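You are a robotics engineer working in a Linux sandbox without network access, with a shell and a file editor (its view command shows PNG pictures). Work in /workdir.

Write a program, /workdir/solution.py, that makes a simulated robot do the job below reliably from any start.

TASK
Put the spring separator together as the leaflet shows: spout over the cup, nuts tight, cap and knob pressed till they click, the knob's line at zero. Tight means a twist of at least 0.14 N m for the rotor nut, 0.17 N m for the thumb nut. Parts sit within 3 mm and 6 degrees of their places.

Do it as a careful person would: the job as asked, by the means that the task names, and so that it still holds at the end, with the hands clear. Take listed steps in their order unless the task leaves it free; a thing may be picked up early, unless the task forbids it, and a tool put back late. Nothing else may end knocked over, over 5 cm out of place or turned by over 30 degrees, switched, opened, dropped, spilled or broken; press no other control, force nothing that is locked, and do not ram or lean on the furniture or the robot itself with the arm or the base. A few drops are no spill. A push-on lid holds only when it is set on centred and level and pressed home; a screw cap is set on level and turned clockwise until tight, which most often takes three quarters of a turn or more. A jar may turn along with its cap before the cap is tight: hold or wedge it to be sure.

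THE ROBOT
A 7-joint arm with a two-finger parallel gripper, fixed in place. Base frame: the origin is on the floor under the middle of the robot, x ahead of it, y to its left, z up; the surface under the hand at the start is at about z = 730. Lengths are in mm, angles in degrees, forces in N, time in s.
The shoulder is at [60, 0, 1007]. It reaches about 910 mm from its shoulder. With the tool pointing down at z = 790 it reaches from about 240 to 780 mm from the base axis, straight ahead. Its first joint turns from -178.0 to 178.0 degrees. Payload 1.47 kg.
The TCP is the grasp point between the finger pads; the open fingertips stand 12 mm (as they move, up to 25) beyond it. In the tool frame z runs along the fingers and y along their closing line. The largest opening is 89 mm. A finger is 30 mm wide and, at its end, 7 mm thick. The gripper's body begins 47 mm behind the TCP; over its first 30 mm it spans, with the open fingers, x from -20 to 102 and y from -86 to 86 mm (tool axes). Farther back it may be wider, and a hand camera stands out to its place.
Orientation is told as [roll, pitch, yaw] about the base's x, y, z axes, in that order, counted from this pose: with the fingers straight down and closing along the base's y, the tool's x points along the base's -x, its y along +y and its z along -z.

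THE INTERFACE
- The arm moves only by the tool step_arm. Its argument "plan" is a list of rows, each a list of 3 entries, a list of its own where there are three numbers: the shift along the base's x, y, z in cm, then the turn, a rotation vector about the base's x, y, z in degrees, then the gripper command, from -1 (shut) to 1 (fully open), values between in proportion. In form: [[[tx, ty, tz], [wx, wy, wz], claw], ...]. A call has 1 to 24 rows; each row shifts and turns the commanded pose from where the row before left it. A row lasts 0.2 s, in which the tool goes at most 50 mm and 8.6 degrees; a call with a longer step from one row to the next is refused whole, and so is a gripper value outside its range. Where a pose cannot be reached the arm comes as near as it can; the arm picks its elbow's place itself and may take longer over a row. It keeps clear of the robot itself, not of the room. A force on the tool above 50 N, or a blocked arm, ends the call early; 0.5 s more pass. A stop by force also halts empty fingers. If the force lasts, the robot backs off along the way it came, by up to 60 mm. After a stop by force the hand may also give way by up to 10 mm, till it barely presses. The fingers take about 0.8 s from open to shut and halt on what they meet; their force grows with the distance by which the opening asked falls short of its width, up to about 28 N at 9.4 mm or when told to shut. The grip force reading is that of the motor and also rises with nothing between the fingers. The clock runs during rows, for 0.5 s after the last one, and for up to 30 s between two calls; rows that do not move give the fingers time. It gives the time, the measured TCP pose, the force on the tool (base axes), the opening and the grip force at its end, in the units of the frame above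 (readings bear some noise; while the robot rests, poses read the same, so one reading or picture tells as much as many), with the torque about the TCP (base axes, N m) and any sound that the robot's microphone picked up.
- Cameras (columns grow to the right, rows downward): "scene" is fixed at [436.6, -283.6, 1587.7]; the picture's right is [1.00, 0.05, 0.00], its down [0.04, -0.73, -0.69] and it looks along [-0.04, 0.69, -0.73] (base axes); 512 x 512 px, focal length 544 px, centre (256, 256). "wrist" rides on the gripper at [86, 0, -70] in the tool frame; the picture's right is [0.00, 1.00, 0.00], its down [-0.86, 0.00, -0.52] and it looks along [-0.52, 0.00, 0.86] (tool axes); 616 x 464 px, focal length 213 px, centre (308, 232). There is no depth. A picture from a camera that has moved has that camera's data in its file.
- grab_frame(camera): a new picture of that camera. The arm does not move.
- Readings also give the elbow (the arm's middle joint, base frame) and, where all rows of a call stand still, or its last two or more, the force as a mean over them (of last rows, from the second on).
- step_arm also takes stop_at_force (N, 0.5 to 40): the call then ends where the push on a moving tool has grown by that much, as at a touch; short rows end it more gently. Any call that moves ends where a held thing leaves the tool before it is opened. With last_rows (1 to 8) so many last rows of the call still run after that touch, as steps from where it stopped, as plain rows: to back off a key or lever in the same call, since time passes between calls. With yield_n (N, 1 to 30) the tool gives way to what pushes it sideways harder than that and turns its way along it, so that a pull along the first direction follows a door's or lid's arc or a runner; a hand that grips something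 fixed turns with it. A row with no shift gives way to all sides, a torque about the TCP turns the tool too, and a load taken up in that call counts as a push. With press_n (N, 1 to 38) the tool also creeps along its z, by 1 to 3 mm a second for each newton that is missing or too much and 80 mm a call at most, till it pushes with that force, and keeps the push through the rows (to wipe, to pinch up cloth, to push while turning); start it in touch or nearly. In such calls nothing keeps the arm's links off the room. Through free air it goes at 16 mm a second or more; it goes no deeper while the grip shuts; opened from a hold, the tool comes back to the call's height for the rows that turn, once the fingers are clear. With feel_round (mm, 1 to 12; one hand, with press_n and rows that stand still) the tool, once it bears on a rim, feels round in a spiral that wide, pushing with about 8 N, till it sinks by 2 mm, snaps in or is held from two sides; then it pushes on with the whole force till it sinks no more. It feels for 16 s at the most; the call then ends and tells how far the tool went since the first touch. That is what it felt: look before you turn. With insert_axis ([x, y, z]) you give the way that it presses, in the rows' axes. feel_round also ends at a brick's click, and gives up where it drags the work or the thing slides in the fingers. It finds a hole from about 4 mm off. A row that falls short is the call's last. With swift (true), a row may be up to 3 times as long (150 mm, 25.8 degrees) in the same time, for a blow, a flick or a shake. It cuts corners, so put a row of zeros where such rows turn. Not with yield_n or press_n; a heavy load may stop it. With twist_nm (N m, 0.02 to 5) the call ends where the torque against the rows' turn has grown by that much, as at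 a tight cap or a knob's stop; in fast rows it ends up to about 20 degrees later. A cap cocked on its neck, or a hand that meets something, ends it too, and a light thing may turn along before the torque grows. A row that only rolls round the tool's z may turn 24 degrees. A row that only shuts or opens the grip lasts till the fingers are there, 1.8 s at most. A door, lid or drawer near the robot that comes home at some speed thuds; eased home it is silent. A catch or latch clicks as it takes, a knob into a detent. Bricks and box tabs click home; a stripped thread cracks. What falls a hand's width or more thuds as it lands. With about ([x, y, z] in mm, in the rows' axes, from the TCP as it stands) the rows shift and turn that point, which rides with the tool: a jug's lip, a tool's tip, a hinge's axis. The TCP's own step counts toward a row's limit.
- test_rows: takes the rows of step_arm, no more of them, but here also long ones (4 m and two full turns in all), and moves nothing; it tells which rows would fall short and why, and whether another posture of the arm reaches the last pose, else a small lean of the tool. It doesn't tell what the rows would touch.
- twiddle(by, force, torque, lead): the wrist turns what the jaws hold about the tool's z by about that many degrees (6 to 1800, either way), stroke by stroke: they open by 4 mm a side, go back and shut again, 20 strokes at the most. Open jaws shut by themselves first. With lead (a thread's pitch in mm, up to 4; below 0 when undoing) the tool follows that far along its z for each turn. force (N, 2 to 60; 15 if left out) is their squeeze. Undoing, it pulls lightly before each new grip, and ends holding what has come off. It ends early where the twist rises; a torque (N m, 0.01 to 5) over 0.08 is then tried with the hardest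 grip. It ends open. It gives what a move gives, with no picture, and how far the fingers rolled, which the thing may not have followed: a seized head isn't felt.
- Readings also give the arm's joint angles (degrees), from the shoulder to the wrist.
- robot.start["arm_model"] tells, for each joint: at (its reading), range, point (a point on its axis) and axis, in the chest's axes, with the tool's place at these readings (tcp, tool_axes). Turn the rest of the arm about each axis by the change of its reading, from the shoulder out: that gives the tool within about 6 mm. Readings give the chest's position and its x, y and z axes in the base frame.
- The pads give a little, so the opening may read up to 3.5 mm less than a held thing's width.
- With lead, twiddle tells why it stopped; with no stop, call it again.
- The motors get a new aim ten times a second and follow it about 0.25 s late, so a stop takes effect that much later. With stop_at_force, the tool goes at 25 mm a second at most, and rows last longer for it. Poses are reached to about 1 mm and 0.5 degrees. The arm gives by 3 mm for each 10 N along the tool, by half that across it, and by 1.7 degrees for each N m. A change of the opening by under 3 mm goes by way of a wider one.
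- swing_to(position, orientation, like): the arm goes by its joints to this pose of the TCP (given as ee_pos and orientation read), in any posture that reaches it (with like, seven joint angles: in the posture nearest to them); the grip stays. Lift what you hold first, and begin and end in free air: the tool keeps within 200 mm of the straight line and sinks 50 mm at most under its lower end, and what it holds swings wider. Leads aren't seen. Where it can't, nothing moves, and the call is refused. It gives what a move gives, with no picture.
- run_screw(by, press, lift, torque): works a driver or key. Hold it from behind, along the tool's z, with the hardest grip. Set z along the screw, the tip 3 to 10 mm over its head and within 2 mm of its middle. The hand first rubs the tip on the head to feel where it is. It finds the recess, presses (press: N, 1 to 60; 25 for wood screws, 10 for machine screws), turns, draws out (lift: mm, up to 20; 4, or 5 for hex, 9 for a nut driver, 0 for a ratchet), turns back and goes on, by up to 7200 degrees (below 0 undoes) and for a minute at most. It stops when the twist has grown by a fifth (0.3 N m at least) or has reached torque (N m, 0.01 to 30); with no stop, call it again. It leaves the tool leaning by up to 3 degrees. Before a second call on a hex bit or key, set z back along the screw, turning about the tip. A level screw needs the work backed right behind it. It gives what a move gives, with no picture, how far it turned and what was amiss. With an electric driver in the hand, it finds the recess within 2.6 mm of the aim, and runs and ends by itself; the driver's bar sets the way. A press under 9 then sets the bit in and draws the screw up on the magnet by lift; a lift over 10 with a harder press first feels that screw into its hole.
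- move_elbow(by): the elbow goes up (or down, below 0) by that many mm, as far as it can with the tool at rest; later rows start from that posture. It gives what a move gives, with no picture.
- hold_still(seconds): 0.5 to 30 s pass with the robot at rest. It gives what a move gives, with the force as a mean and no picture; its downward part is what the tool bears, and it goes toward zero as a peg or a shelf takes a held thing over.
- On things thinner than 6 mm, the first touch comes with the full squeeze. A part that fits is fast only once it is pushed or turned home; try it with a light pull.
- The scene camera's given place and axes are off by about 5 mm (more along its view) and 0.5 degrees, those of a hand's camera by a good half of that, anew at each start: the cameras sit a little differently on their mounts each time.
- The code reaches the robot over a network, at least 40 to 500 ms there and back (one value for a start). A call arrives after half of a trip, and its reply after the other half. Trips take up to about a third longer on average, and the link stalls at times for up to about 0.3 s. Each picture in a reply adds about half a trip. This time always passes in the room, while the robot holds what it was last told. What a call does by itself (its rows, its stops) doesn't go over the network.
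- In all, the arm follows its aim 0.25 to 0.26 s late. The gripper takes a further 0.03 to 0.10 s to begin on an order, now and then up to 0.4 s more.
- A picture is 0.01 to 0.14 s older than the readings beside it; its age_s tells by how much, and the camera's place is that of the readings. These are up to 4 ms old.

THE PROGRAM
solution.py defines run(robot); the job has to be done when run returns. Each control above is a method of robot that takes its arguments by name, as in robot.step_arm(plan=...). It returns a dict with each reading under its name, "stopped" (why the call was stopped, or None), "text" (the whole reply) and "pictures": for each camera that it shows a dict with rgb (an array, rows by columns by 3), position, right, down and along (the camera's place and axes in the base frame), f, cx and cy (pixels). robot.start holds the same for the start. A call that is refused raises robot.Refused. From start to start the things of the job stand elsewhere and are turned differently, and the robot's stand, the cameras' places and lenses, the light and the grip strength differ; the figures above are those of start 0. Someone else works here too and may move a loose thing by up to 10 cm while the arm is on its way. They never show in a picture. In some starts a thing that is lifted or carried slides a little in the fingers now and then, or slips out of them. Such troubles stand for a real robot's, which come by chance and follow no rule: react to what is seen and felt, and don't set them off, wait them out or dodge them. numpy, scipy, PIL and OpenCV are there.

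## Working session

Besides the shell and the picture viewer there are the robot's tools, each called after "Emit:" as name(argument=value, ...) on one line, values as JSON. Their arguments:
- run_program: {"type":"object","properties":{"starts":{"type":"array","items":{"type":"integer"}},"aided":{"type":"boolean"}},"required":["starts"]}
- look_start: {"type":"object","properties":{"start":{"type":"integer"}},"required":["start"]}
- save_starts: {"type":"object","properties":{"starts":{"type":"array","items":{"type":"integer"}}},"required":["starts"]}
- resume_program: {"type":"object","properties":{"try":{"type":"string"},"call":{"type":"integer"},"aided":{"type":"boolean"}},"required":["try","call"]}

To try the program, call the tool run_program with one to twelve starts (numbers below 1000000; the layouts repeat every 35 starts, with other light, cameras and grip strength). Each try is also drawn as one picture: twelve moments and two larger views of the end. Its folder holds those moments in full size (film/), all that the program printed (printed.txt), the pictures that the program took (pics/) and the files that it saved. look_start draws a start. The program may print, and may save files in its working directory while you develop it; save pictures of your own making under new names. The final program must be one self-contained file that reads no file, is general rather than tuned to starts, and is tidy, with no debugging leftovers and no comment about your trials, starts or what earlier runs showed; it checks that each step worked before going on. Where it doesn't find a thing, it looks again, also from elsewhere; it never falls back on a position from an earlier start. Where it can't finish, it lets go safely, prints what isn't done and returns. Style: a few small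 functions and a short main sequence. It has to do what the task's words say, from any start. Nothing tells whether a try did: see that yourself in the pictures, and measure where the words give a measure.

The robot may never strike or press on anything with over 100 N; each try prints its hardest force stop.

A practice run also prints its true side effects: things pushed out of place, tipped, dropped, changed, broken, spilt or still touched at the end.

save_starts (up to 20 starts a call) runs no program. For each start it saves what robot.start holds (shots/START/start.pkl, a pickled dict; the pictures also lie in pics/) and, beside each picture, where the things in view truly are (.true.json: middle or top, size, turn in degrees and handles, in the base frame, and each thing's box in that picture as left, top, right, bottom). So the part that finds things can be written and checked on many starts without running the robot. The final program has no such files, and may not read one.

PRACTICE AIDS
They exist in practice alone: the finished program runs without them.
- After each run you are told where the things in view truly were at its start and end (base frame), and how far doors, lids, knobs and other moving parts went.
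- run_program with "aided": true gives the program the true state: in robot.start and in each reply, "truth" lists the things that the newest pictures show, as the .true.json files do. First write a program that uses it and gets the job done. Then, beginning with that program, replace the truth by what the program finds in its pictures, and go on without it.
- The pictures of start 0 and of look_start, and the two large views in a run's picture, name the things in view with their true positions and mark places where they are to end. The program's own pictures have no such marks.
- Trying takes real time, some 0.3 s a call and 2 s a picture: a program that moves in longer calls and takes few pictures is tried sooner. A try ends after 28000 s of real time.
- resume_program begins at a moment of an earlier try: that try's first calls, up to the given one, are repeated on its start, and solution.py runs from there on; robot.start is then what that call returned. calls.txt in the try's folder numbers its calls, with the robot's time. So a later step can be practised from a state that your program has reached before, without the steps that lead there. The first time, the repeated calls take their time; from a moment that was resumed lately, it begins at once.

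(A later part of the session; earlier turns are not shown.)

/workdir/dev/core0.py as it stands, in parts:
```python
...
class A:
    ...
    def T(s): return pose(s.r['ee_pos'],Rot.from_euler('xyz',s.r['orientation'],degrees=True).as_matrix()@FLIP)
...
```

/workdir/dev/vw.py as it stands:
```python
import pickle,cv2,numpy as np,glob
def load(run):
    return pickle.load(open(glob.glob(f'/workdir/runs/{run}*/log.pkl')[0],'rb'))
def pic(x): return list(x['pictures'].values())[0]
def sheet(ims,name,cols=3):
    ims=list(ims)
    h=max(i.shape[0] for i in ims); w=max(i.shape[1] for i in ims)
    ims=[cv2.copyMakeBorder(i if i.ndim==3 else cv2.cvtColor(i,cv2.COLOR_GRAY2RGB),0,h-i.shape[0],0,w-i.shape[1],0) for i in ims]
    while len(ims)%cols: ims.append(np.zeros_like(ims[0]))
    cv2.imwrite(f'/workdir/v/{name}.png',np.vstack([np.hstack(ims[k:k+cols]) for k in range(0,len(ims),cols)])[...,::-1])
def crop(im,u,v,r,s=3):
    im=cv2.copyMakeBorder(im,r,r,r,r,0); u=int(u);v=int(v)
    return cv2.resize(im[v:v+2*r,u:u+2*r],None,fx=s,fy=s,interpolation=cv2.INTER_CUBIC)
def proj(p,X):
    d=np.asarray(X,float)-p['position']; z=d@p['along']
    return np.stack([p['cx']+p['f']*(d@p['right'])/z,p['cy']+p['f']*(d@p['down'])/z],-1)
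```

```bash
cd /workdir/dev; python3 -c "
from vw import *
l=load('006')
print([(i,x['tag']) for i,x in enumerate(l)][19:])
sheet([pic(l[i])['rgb'] for i in (0,3,6,2,1,5)],'a')
sheet([pic(l[i])['rgb'] for i in (9,11,14,29,30,31,32,37,41)],'b')
for x in l[20:30]:
    s=x['state']; w=pic(x)
    from scipy.spatial.transform import Rotation as Rot
    R=Rot.from_euler('xyz',s['orientation'],degrees=True).as_matrix()@np.diag([-1,1,-1.])
    print((R.T@(w['position']-s['ee_pos'])).round(2),(R.T@w['along']).round(4),(R.T@w['right']).round(4),s['contact_force'],s['mean force'],s['wrist_torque'])
"
```

```text
[(19, 'grip 1'), (20, 'base'), (21, 'base'), (22, 'base'), (23, 'base'), (24, 'base'), (25, 'base'), (26, 'base'), (27, 'base'), (28, 'base'), (29, 'base'), (30, 'base'), (31, 'base'), (32, 'spindle'), (33, 'spindle'), (34, 'spindle'), (35, 'base'), (36, 'base'), (37, 'spindle'), (38, 'knob'), (39, 'knob'), (40, 'knob'), (41, 'knob'), (42, 'knob'), (43, 'knob'), (44, 'base'), (45, 'base'), (46, 'drum'), (47, 'drum'), (48, 'drum'), (49, 'drum'), (50, 'lid'), (51, 'lid'), (52, 'lid')]
[ 86.73  -0.31 -70.2 ] [-5.180e-01 -5.000e-04  8.554e-01] [-3.e-04  1.e+00  4.e-04] [-0.7, -0.3, -0.2] [-0.08, 0.03, 0.03] [-0.01, -0.04, 0.01]
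[ 86.6   -0.12 -70.  ] [-5.180e-01 -8.000e-04  8.554e-01] [-0.     1.     0.001] [-0.4, -0.8, 0.4] [0.2, 0.01, -0.11] [0.01, 0.02, 0.0]
[ 86.5    0.2  -69.85] [-0.5172 -0.0009  0.8558] [-1.1e-03  1.0e+00  3.0e-04] [-1.0, 0.3, -0.1] [0.26, -0.16, 0.15] [0.0, 0.0, 0.02]
[ 86.12   0.78 -69.85] [-0.5163 -0.0016  0.8563] [-0.0015  1.      0.0011] [-0.2, 0.2, -0.7] [-0.09, -0.07, -0.04] [0.0, 0.0, -0.01]
[ 86.65   0.32 -70.  ] [-0.5179 -0.0014  0.8554] [0.     1.     0.0018] [-0.3, -0.3, 0.4] [-0.29, -0.1, 0.24] [0.01, -0.01, 0.0]
[ 86.61  -0.47 -69.96] [-5.177e-01  8.000e-04  8.555e-01] [-3.0e-04  1.0e+00 -1.2e-03] [-0.7, 0.9, -0.1] [0.07, 0.08, 0.14] [0.0, -0.01, -0.04]
[ 86.31  -0.43 -70.  ] [-0.5173  0.001   0.8558] [-9.0e-04  1.0e+00 -1.8e-03] [-0.7, 0.3, -0.5] [0.19, -0.14, -0.12] [-0.02, 0.0, -0.02]
[ 86.02  -0.32 -70.  ] [-5.164e-01  5.000e-04  8.564e-01] [-0.0015  1.     -0.0015] [0.0, -1.1, 0.1] [0.25, 0.19, -0.1] [-0.01, 0.04, -0.01]
[ 85.72   0.11 -70.15] [-5.158e-01  7.000e-04  8.568e-01] [-3.0e-04  1.0e+00 -1.1e-03] [-0.4, 0.0, -0.5] [0.05, 0.11, -0.12] [-0.01, 0.03, 0.02]
[ 86.87  -0.39 -69.71] [-0.5182  0.0009  0.8553] [-3.0e-04  1.0e+00 -1.3e-03] [0.8, -0.4, -0.5] [-0.11, -0.03, 0.1] [0.03, -0.04, 0.02]
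```

View /workdir/v/a.png

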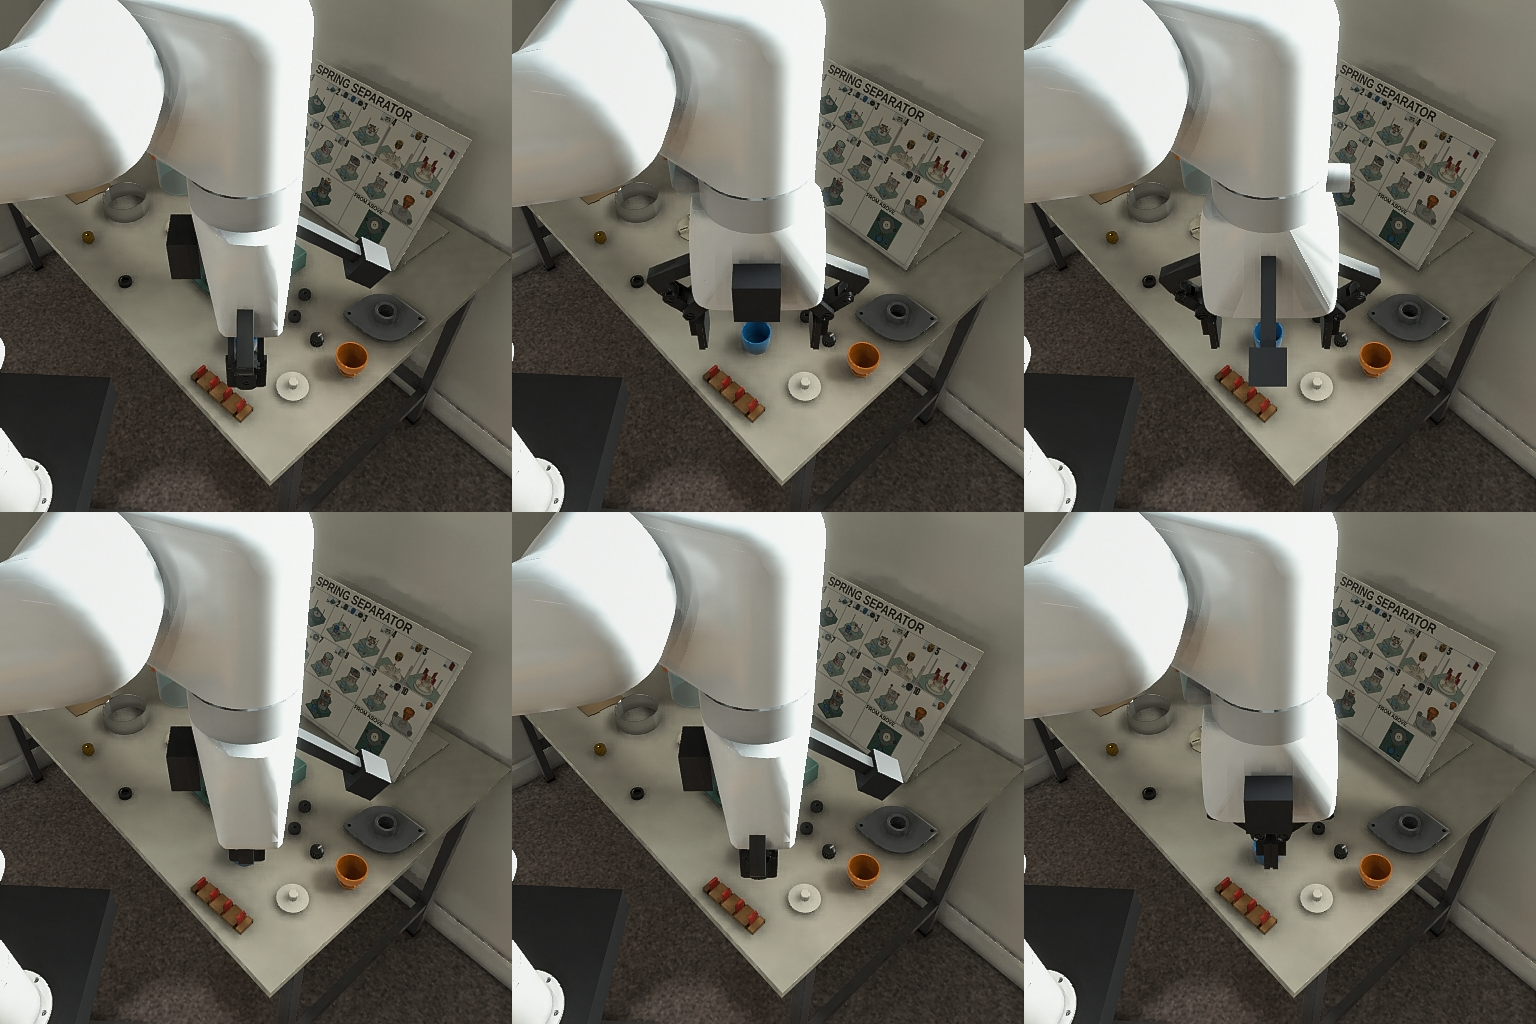

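View /workdir/v/b.png

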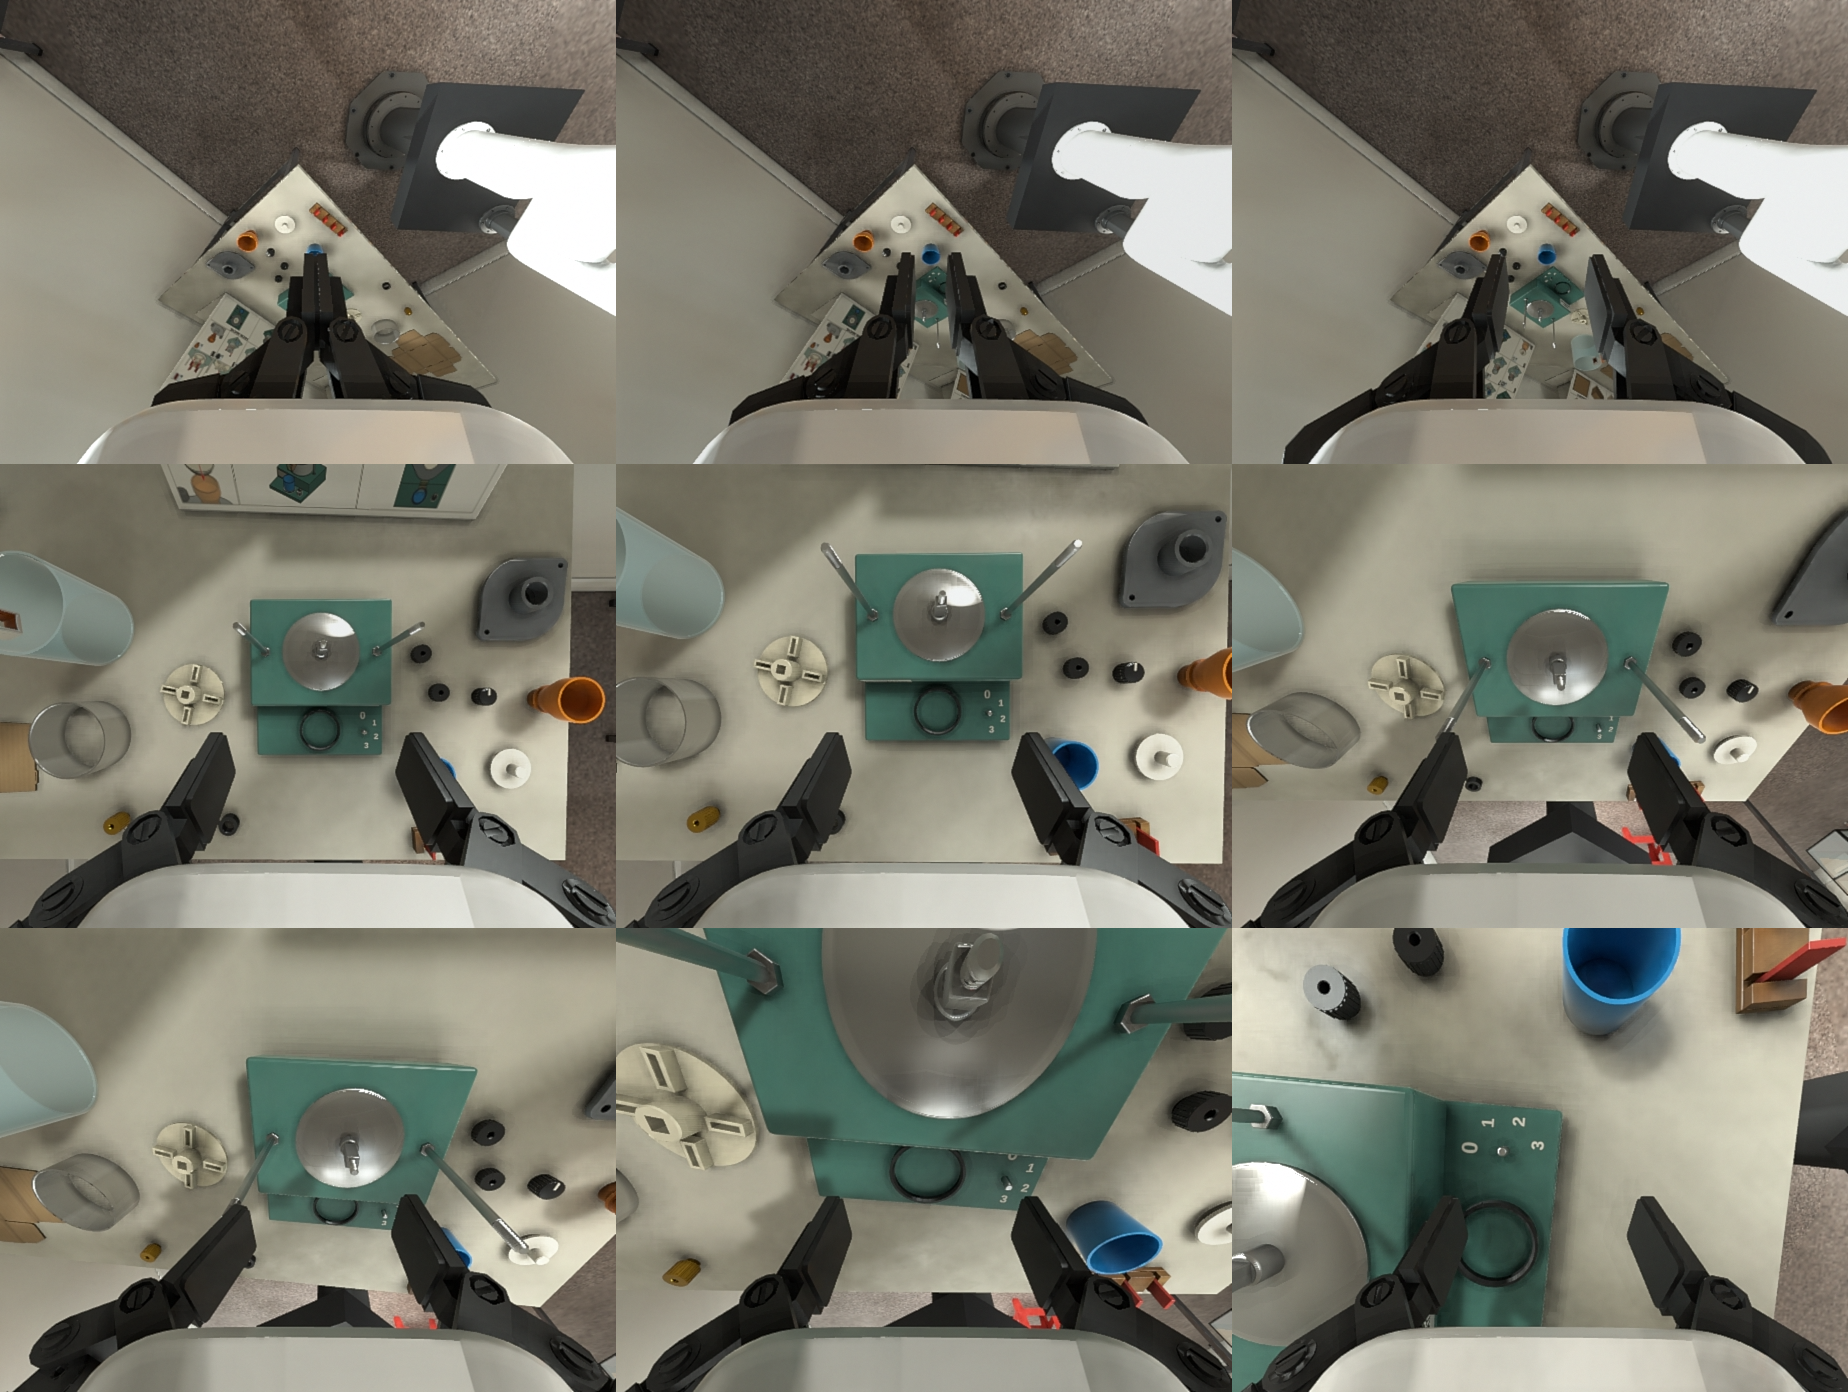

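```bash
cd /workdir
cat > dev/vis0.py <<'E'
import numpy as np, cv2
from scipy.spatial.transform import Rotation as Rot
UP=np.array([0,0,1.])
def pose(p=(0,0,0),R=np.eye(3)):
    T=np.eye(4); T[:3,:3]=R; T[:3,3]=p; return T
def rot(axis,a): return Rot.from_rotvec(np.asarray(axis,float)*a,degrees=True).as_matrix()
def upright(x,y,z,yaw=0): return pose((x,y,z),rot(UP,yaw))
def shift(d): return pose(d[:3],Rot.from_rotvec(d[3:6],degrees=True).as_matrix())
def apply(T,P): return P@T[:3,:3].T+T[:3,3]
inv=np.linalg.inv

class Round:
    """A tube or cone about an upright axis."""
    def __init__(s,z0,z1,r0,r1=None,bore=0,bore1=None,at=(0,0),rims='bt',n=None):
        s.z=(z0,z1); s.r=(r0,r0 if r1 is None else r1); s.bore=(bore,bore if bore1 is None else bore1); s.at=np.array([*at,0.]); s.rims=rims; s.n=n
    def inside(s,P):
        r=np.hypot(P[...,0]-s.at[0],P[...,1]-s.at[1]); z=P[...,2]
        return (z>s.z[0])&(z<s.z[1])&(r<np.interp(z,s.z,s.r)-.15)&(r>np.interp(z,s.z,s.bore)+.15*np.sign(s.bore[1]-.01))
    def edges(s,eye):
        out=[]
        for k,c in enumerate('bt'):
            if c in s.rims:
                for r in (s.r[k],s.bore[k]):
                    if r:
                        a=np.linspace(0,2*np.pi,s.n or int(16+1.6*r),endpoint=False); d=np.c_[np.cos(a),np.sin(a),0*a]
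                        out.append(np.c_[s.at+r*d+UP*s.z[k],np.cross(UP,d)])
        e=eye-s.at; slope=(s.r[1]-s.r[0])/(s.z[1]-s.z[0])
        c=(s.r[0]+slope*(e[2]-s.z[0]))/np.hypot(e[0],e[1])
        if abs(c)<1 and s.z[1]-s.z[0]>3.5:
            for a in np.arctan2(e[1],e[0])+np.array([-1,1])*np.arccos(c):
                d=np.array([np.cos(a),np.sin(a),0])
                out.append(line(*(s.at+d*r+UP*z for r,z in zip(s.r,s.z)),s.n and s.n//4))
        return out
def line(a,b,n=None):
    a,b=np.array(a,float),np.array(b,float); L=np.linalg.norm(b-a); n=n or int(2+1.1*L**.62)
    t=(np.arange(n)+.8)/(n+.6)
    return np.c_[a+t[:,None]*(b-a),np.tile((b-a)/L,(n,1))]
class Block:
    def __init__(s,x,y,z,yaw=0,rims='btv',n=None):
        s.lo,s.hi=np.array([x,y,z],float).T; s.R=rot(UP,yaw); s.rims=rims; s.n=n
    def inside(s,P):
        Q=P@s.R; return ((Q>s.lo+.1)&(Q<s.hi-.1)).all(-1)
    def edges(s,eye):
        (x0,y0,z0),(x1,y1,z1)=s.lo,s.hi; c=[(x0,y0),(x1,y0),(x1,y1),(x0,y1)]; out=[]
        for p,q in zip(c,c[1:]+c[:1]):
            for k,a,b in (('b',(*p,z0),(*q,z0)),('t',(*p,z1),(*q,z1)),('v',(*p,z0),(*p,z1))):
                if k in s.rims: out.append(line(s.R@a,s.R@b,s.n))
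        return out
class Hole(Block):
    def inside(s,P): return np.zeros(P.shape[:-1],bool)
RAY=np.geomspace(.6,170,44)
def hidden(shape,P,eye):
    d=eye-P; L=np.linalg.norm(d,axis=1)[:,None]
    Q=P[:,None]+(d/L)[:,None]*np.minimum(RAY,L)[...,None]
    return np.any([p.inside(Q).any(1) for p in shape],0)
def edges(shape,eye): return np.vstack([e for p in shape for e in p.edges(eye)])

class View:
    def __init__(s,pic,gap=89,mount=np.eye(4)):
        R=np.c_[pic['right'],pic['down'],pic['along']]
        s.given=pose(pic['position'],Rot.from_matrix(R).as_matrix()); s.T=s.given@mount
        s.f=pic['f']; s.c=np.array([pic['cx'],pic['cy']])-.5; s.rgb=pic['rgb']; s.img=s.rgb.astype(np.float32); s.gap=gap
        s.free=np.zeros(s.rgb.shape[:2],np.uint8); s.free[3:394,3:-3]=1
        h=gap/2; tip=np.interp(gap,[0,45,89],[248,250,264])
        for sg in (-1,1):
            poly=np.array([(1.62*h-10,tip+15),(1.8*h-8,tip),(2*h+20,tip),(2.4*h+40,tip+60),(2.6*h+75,335),(2.6*h+180,395),(2.2*h-10,395),(1.8*h-10,340)])
            cv2.fillPoly(s.free,[np.c_[308+sg*poly[:,0],poly[:,1]].astype(np.int32)],0)
    def px(s,P,T=None):
        Q=apply(inv(s.T if T is None else T),P); return s.c+s.f*Q[...,:2]/np.maximum(Q[...,2:],1)
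    def sees(s,uv):
        h,w=s.free.shape; return s.free[np.clip(uv[...,1],0,h-1).astype(int),np.clip(uv[...,0],0,w-1).astype(int)]>0
    def sample(s,uv,img=None):
        uv=uv.astype(np.float32); return cv2.remap(s.img if img is None else img,uv[...,0],uv[...,1],cv2.INTER_CUBIC,borderMode=cv2.BORDER_REPLICATE)
    def peaks(s,uv,n,w):
        d=np.arange(-w-1,w+1.01,.5); t=n[:,::-1]*[1,-1]
        pr=sum(s.sample(uv[:,None]+k*t[:,None]+d[:,None]*n[:,None]) for k in (-1,0,1))/3
        g=np.linalg.norm(pr[:,2:]-pr[:,:-2],axis=2)/(pr[:,1:-1].mean(2)+40)
        a,b,c=g[:,:-2],g[:,1:-1],g[:,2:]
        top=(b>a)&(b>=c)
        return d[2:-2]+np.where(top,.25*(a-c)/np.minimum(a-2*b+c,-1e-9),0), top*b**2/(b**2+.1**2)*(.5+b/(b+.3)*.5)
def refine(build,x,sd,sigmas=(4,2,1,.6),info=None):
    """build(x) -> (project(x)->uv, normals, [(view,slice)])"""
    x0=np.array(x,float); x=x0.copy(); sd=np.array(sd,float)
    for sg in sigmas:
        project,n,parts=build(x); uv=project(x)
        J=np.stack([((project(x+e)-uv)*n).sum(1)/.02 for e in np.eye(len(x))*.02],1)
        at,st=(np.vstack(a) for a in zip(*[v.peaks(uv[k],n[k],np.ceil(2+2*sg)) for v,k in parts]))
        d=np.zeros(len(x))
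        for _ in range(12):
            w=st*np.exp(-.5*((at-(J@d)[:,None])/sg)**2); W=w.sum(1); r=(w*at).sum(1)/(W+1e-9); W=W/(W+.25)
            H=J.T@(J*W[:,None])/sg**2+np.diag(sd**-2.)
            d=np.linalg.solve(H,J.T@(W*r)/sg**2-(x-x0)/sd**2)
        x=x+d
    res=r-J@d
    if info is not None: info.update(uv=project(x),W=W,res=res,parts=parts,sd=np.sqrt(np.diag(inv(H))),rms=np.sqrt((W*res**2).sum()/W.sum()),score=w.max(1).mean())
    return x
def draw(info,s=1):
    out=[]
    for v,k in info['parts']:
        im=cv2.resize(v.rgb,None,fx=s,fy=s,interpolation=cv2.INTER_CUBIC)
        for p,w in zip(info['uv'][k],info['W'][k]):
            cv2.circle(im,tuple(((p+.5)*s*16-8).astype(int)),int(8*max(1,s*.6)),(0,255,0) if w>.4 else (255,0,0),-1,cv2.LINE_AA,4)
        out.append(im)
    return out
def bundle(views,make,vals,sds,sigmas=(4,2,1,.6,.6),verbose=True):
    """dev: make(dict)->(shape,T); also fits mount m0..m5 when in sds"""
    keys=list(sds); 
    def D(x): return {**vals,**dict(zip(keys,x))}
    def cam(v,d): return v.given@shift([d.get(f'm{i}',0) for i in range(6)])
    def build(x):
        d=D(x); sh,T=make(d); sel=[];N=[];parts=[];c=0
        for v in views:
            C=cam(v,d); eye=(inv(T)@C)[:3,3]; E=edges(sh,eye)
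            uv=v.px(apply(T,E[:,:3]),C); t=v.px(apply(T,E[:,:3]+.1*E[:,3:]),C)-uv
            ok=v.sees(uv)&~hidden(sh,E[:,:3],eye)
            if not ok.any(): continue
            sel.append((v,ok,eye)); N.append((t[:,::-1]*[1,-1]/np.linalg.norm(t,axis=1)[:,None])[ok]); parts.append((v,slice(c,c+ok.sum()))); c+=ok.sum()
        def project(x):
            d=D(x); sh,T=make(d)
            return np.vstack([v.px(apply(T,edges(sh,eye)[ok,:3]),cam(v,d)) for v,ok,eye in sel])
        return project,np.vstack(N),parts
    info={}; x=refine(build,[vals.get(k,0) for k in keys],[sds[k] for k in keys],sigmas,info)
    if verbose: print(' '.join(f'{k}={a:.2f}({b:.2f})' for k,a,b in zip(keys,x,info['sd'])),'rms %.2f score %.2f'%(info['rms'],info['score']))
    return D(x),info
E
cat > dev/m1.py <<'E'
from vw import *; from vis0 import *
l=load('006'); V=[View(pic(x)) for x in l[20:32]]
def make(d):
    return [Block((-d['w'],d['w']),(-d['f'],d['b']),(0,d['h']),rims='tv',n=12),Block((-d['w2'],d['w2']),(-d['f2'],-d['f']+5),(0,d['h2']),rims='t',n=12),
      Round(d['h'],d['hd'],d['rd'],rims='t',n=50),Round(d['h'],d['hr'],d['rr'],at=(d['xr'],0),rims='',n=60),Round(d['h'],d['hr'],d['rr'],at=(-d['xr'],0),rims='',n=60),
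      Round(d['h2'],d['hc'],d['rc'],bore=d['rc2'],at=(d['xc'],d['yc']),rims='t',n=40)],upright(d['x'],d['y'],730,d['a'])
vals=dict(x=400,y=520,a=-45,w=85,f=62,b=62,h=40,w2=85,f2=128,h2=8,hd=43,rd=46,hr=156,rr=3,xr=68,hc=12,rc=27,rc2=23,xc=0,yc=-92)
d,info=bundle(V,make,vals,dict(x=20,y=20,a=5),(12,8,6))
sds={k:5 for k in vals if k not in('hr',)}; sds.update(m0=3,m1=3,m2=3,m3=.4,m4=.4,m5=.4)
d,info=bundle(V,make,d,sds,(4,3,2,2,1,1,.6,.6))
ims=draw(info,2)
sheet([ims[i][:620,300:1000] for i in (0,2,4,9,10,11)],'a')
E
cd dev; time python3 m1.py
```

```text
x=402.65(0.17) y=522.02(0.18) a=-44.50(0.14) rms 3.50 score 0.51
x=402.97(0.04) y=523.53(0.03) a=-44.93(0.08) w=86.89(0.22) f=65.67(0.18) b=64.91(0.17) h=47.53(0.19) w2=87.30(0.23) f2=137.15(0.37) h2=13.63(0.24) hd=51.68(0.20) rd=47.08(0.12) rr=2.78(0.02) xr=67.86(0.17) hc=12.88(0.18) rc=26.16(0.08) rc2=26.15(0.08) xc=0.31(0.05) yc=-103.68(0.27) m0=-2.75(0.12) m1=1.00(0.21) m2=2.74(0.68) m3=-0.06(0.03) m4=-0.51(0.04) m5=-0.05(0.07) rms 0.29 score 0.52
real	0m2.905s
user	0m3.697s
sys	0m0.223s
```

View /workdir/v/a.png

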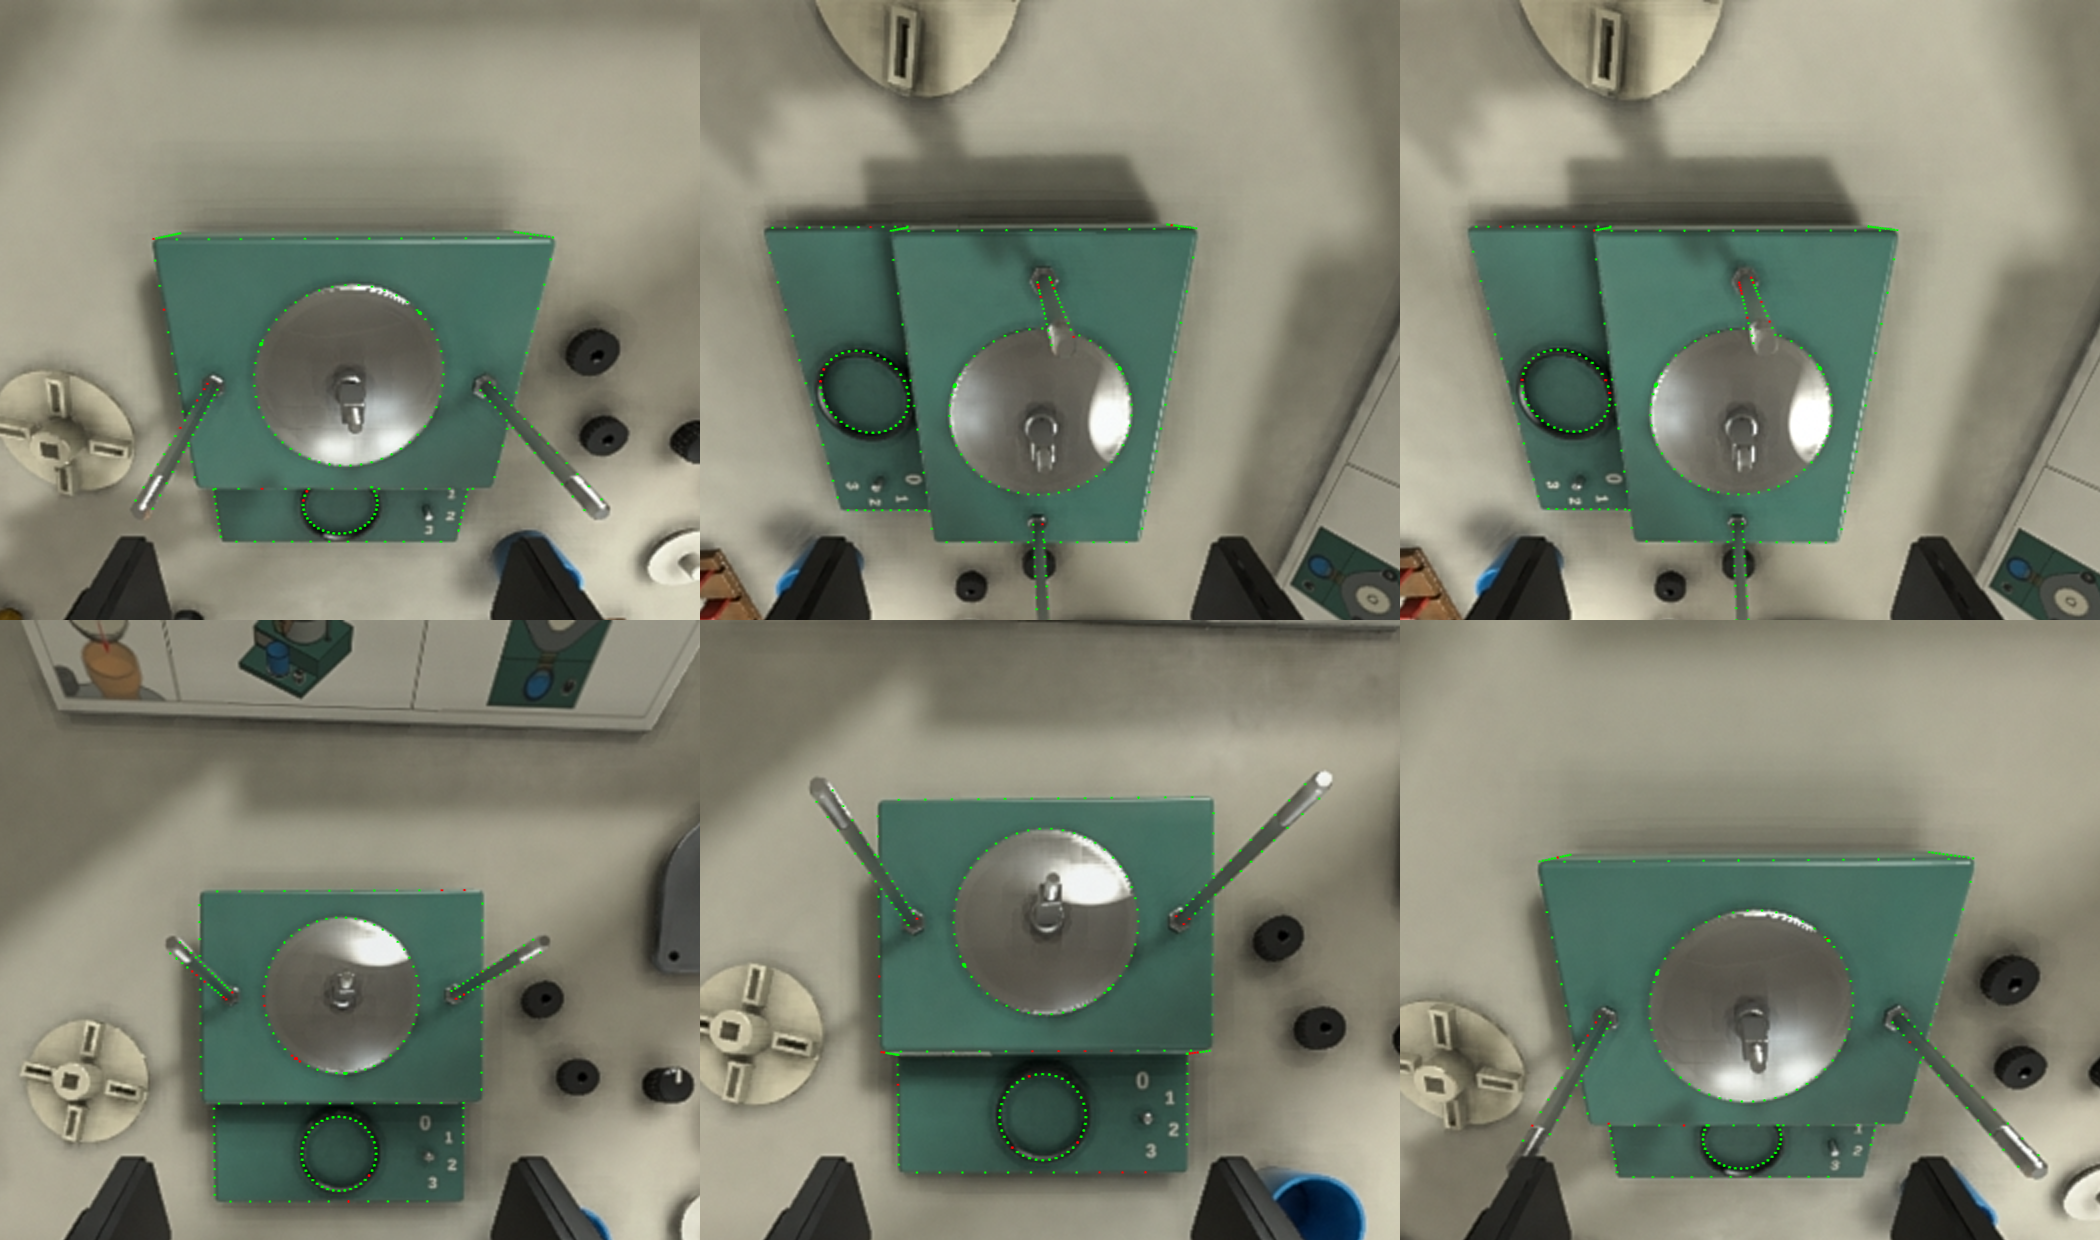

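```bash
cd /workdir/dev; cat > m2.py <<'E'
from vw import *; from vis0 import *
l=load('006'); l5=load('005'); V=[View(pic(x)) for x in l[20:32]+l5[7:10]+l5[14:17]+l5[31:34]]
def loc(x,y): return apply(inv(upright(402.97,523.53,730,-44.93)),np.array([x,y,730.]))[:2]
def make(d):
    return [Block((-d['w'],d['w']),(-d['f'],d['b']),(0,d['h']),rims='tv',n=12),Block((-d['w'],d['w']),(-d['f2'],-d['f']+5),(0,d['h2']),rims='t',n=12),
      Round(d['h'],d['hd'],d['rd'],rims='t',n=50),Round(d['h'],d['hr'],d['rr'],at=(d['xr'],0),rims='',n=60),Round(d['h'],d['hr'],d['rr'],at=(-d['xr'],0),rims='',n=60),
      Round(d['h2'],d['hc'],d['rc'],bore=d['rc2'],at=(0,d['yc']),rims='t',n=40),
      Round(0,40,d['c0'],d['c1'],bore=d['c0']-2,bore1=d['c2'],at=(d['cx'],d['cy']),rims='t',n=50),
      Round(0,10,d['s0'],bore=d['s1'],at=(d['sx'],d['sy']),rims='t',n=30),
      Round(40,52,d['p0'],bore=d['p1'],at=(d['px'],d['py']),rims='t',n=30),
      ],upright(d['x'],d['y'],730,d['a'])
vals=dict(x=402.97,y=523.53,a=-44.93,w=87,f=65.5,b=65,h=47.5,f2=137,h2=13.6,hd=51.6,rd=47,hr=156,rr=3,xr=68,hc=17,rc=29,rc2=25,yc=-104,c0=23,c1=26.5,c2=24.5,s0=13.5,s1=9,p0=28,p1=26,
 m0=-2.75,m1=1,m2=2.7,m4=-.5)
vals['cx'],vals['cy']=loc(393,306);vals['sx'],vals['sy']=loc(138,445);vals['px'],vals['py']=loc(584,257)
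sds={k:2 for k in vals if k not in('hr',)}; sds.update(m0=3,m1=3,m2=3,m3=.4,m4=.4,m5=.4)
d,info=bundle(V,make,vals,sds,(2,1.5,1,1,.6,.6))
T=make(d)[1]
for k in 'csp': print(apply(T,np.array([d[k+'x'],d[k+'y'],0])))
pickle.dump(d,open('base0.pkl','wb'))
for v in V[:12]:
    bundle([v],make,d,dict(m0=1,m1=1,m2=1,m3=.2,m4=.2,m5=.2),(1,.6))
V2=[View(pic(x)) for x in l[36:46]]
d2,_=bundle(V2,lambda d:(make(d)[0][:6],make(d)[1]),{**d,'a':-50,'x':402,'y':535},dict(x=10,y=10,a=3),(8,6,4,2,1,.6))
T2=make(d2)[1]
M=shift([d[f'm{i}'] for i in range(6)])
def ortho(x,T,c,r,z,s):
    v=View(pic(x),mount=M); g=np.arange(-r,r,1/s); X,Y=np.meshgrid(g+c[0],c[1]-g)
    im=np.clip(v.sample(v.px(apply(T,np.dstack([X,Y,X*0+z])))),0,255).astype(np.uint8)
    for k in range(-r,r,5): im[:6 if k else 14,int((k+r)*s)]=255; im[int((k+r)*s),:6 if k else 14]=255
    return im
def side(x,T,c,r,z,s):
    v=View(pic(x),mount=M); e=(inv(T)@v.T)[:3,3]-[*c,0]; t=np.cross(UP,e); t/=np.linalg.norm(t)
    g=np.arange(-r,r,1/s); X,Zz=np.meshgrid(g,z-g)
    im=np.clip(v.sample(v.px(apply(T,np.array([*c,0])+X[...,None]*t+Zz[...,None]*UP))),0,255).astype(np.uint8)
    for k in range(-r,r,5): im[:6 if k else 14,int((k+r)*s)]=255; im[int((k+r)*s),:6 if k else 14]=255
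    print('side',np.degrees(np.arctan2(e[1],e[0])).round(),np.degrees(np.arctan2(e[2]-z,np.hypot(*e[:2]))).round())
    return im
sheet([ortho(l[i],T2,(65,-100),30,13,7.5) for i in (39,40,41,42)]+[side(l5[16],T,(0,0),30,75,7.5),side(l[43],T2,(0,0),30,75,7.5),side(l5[15],T,(63,-104),15,20,15),side(l5[14],T,(0,0),30,75,7.5),ortho(l[37],T2,(0,0),15,85,15),side(l[31],T,(68,0),30,135,7.5),side(l[43],T2,(63,-104),15,20,15),ortho(l[30],T,(0,0),30,85,7.5)],'a',4)
E
time python3 m2.py
```

```text
x=402.99(0.02) y=523.48(0.02) a=-45.03(0.01) w=87.02(0.03) f=65.42(0.05) b=65.01(0.05) h=48.25(0.06) f2=137.10(0.06) h2=14.66(0.06) hd=51.84(0.05) rd=47.25(0.02) rr=2.81(0.02) xr=68.09(0.03) hc=16.14(0.05) rc=26.59(0.03) rc2=26.58(0.03) yc=-103.56(0.04) c0=24.06(0.07) c1=24.77(0.03) c2=24.77(0.03) s0=13.72(0.04) s1=8.31(0.05) p0=28.57(0.06) p1=24.85(0.08) m0=-2.76(0.03) m1=1.24(0.04) m2=1.80(0.03) m4=-0.53(0.01) cx=146.43(0.04) cy=-160.44(0.05) sx=-132.04(0.06) sy=-242.62(0.07) px=316.59(0.10) py=-60.05(0.09) m3=-0.07(0.01) m5=0.05(0.01) rms 0.32 score 0.55
[392.974863   306.49319818 730.        ]
[138.02491869 445.40871998 730.        ]
[584.26437262 257.07289594 730.        ]
m0=-2.89(0.15) m1=1.16(0.28) m2=2.06(0.16) m3=-0.07(0.06) m4=-0.49(0.03) m5=0.02(0.03) rms 0.28 score 0.56
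m0=-2.70(0.19) m1=1.41(0.34) m2=2.03(0.18) m3=-0.00(0.06) m4=-0.56(0.04) m5=-0.01(0.03) rms 0.30 score 0.59
m0=-2.62(0.17) m1=1.48(0.20) m2=1.87(0.15) m3=-0.05(0.03) m4=-0.53(0.04) m5=0.05(0.02) rms 0.29 score 0.58
m0=-2.93(0.19) m1=0.67(0.21) m2=2.03(0.18) m3=-0.20(0.05) m4=-0.56(0.04) m5=0.07(0.03) rms 0.26 score 0.59
m0=-2.63(0.17) m1=1.40(0.19) m2=1.86(0.15) m3=-0.03(0.03) m4=-0.52(0.04) m5=0.05(0.02) rms 0.28 score 0.58
m0=-2.75(0.15) m1=1.18(0.28) m2=1.89(0.16) m3=-0.06(0.06) m4=-0.50(0.03) m5=0.04(0.03) rms 0.24 score 0.58
m0=-2.50(0.19) m1=0.90(0.23) m2=1.90(0.17) m3=-0.18(0.05) m4=-0.60(0.04) m5=0.02(0.03) rms 0.30 score 0.58
m0=-3.03(0.17) m1=2.05(0.18) m2=1.98(0.16) m3=0.02(0.04) m4=-0.45(0.04) m5=0.04(0.03) rms 0.31 score 0.55
m0=-3.07(0.18) m1=0.57(0.23) m2=1.66(0.17) m3=-0.25(0.06) m4=-0.47(0.04) m5=0.08(0.02) rms 0.31 score 0.51
m0=-3.56(0.21) m1=1.91(0.28) m2=2.04(0.21) m3=0.07(0.06) m4=-0.47(0.04) m5=0.03(0.02) rms 0.30 score 0.54
m0=-2.90(0.18) m1=1.73(0.21) m2=1.84(0.16) m3=0.07(0.05) m4=-0.52(0.04) m5=0.05(0.03) rms 0.30 score 0.53
m0=-2.64(0.14) m1=1.10(0.26) m2=2.10(0.15) m3=-0.06(0.05) m4=-0.49(0.03) m5=0.03(0.03) rms 0.30 score 0.55
x=406.92(0.02) y=531.11(0.02) a=-50.17(0.02) rms 0.41 score 0.41
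side -103.0 7.0
side -57.0 14.0
side -125.0 40.0
side -115.0 23.0
side 137.0 42.0
side -55.0 55.0
real	0m7.060s
user	0m7.692s
sys	0m0.276s
```

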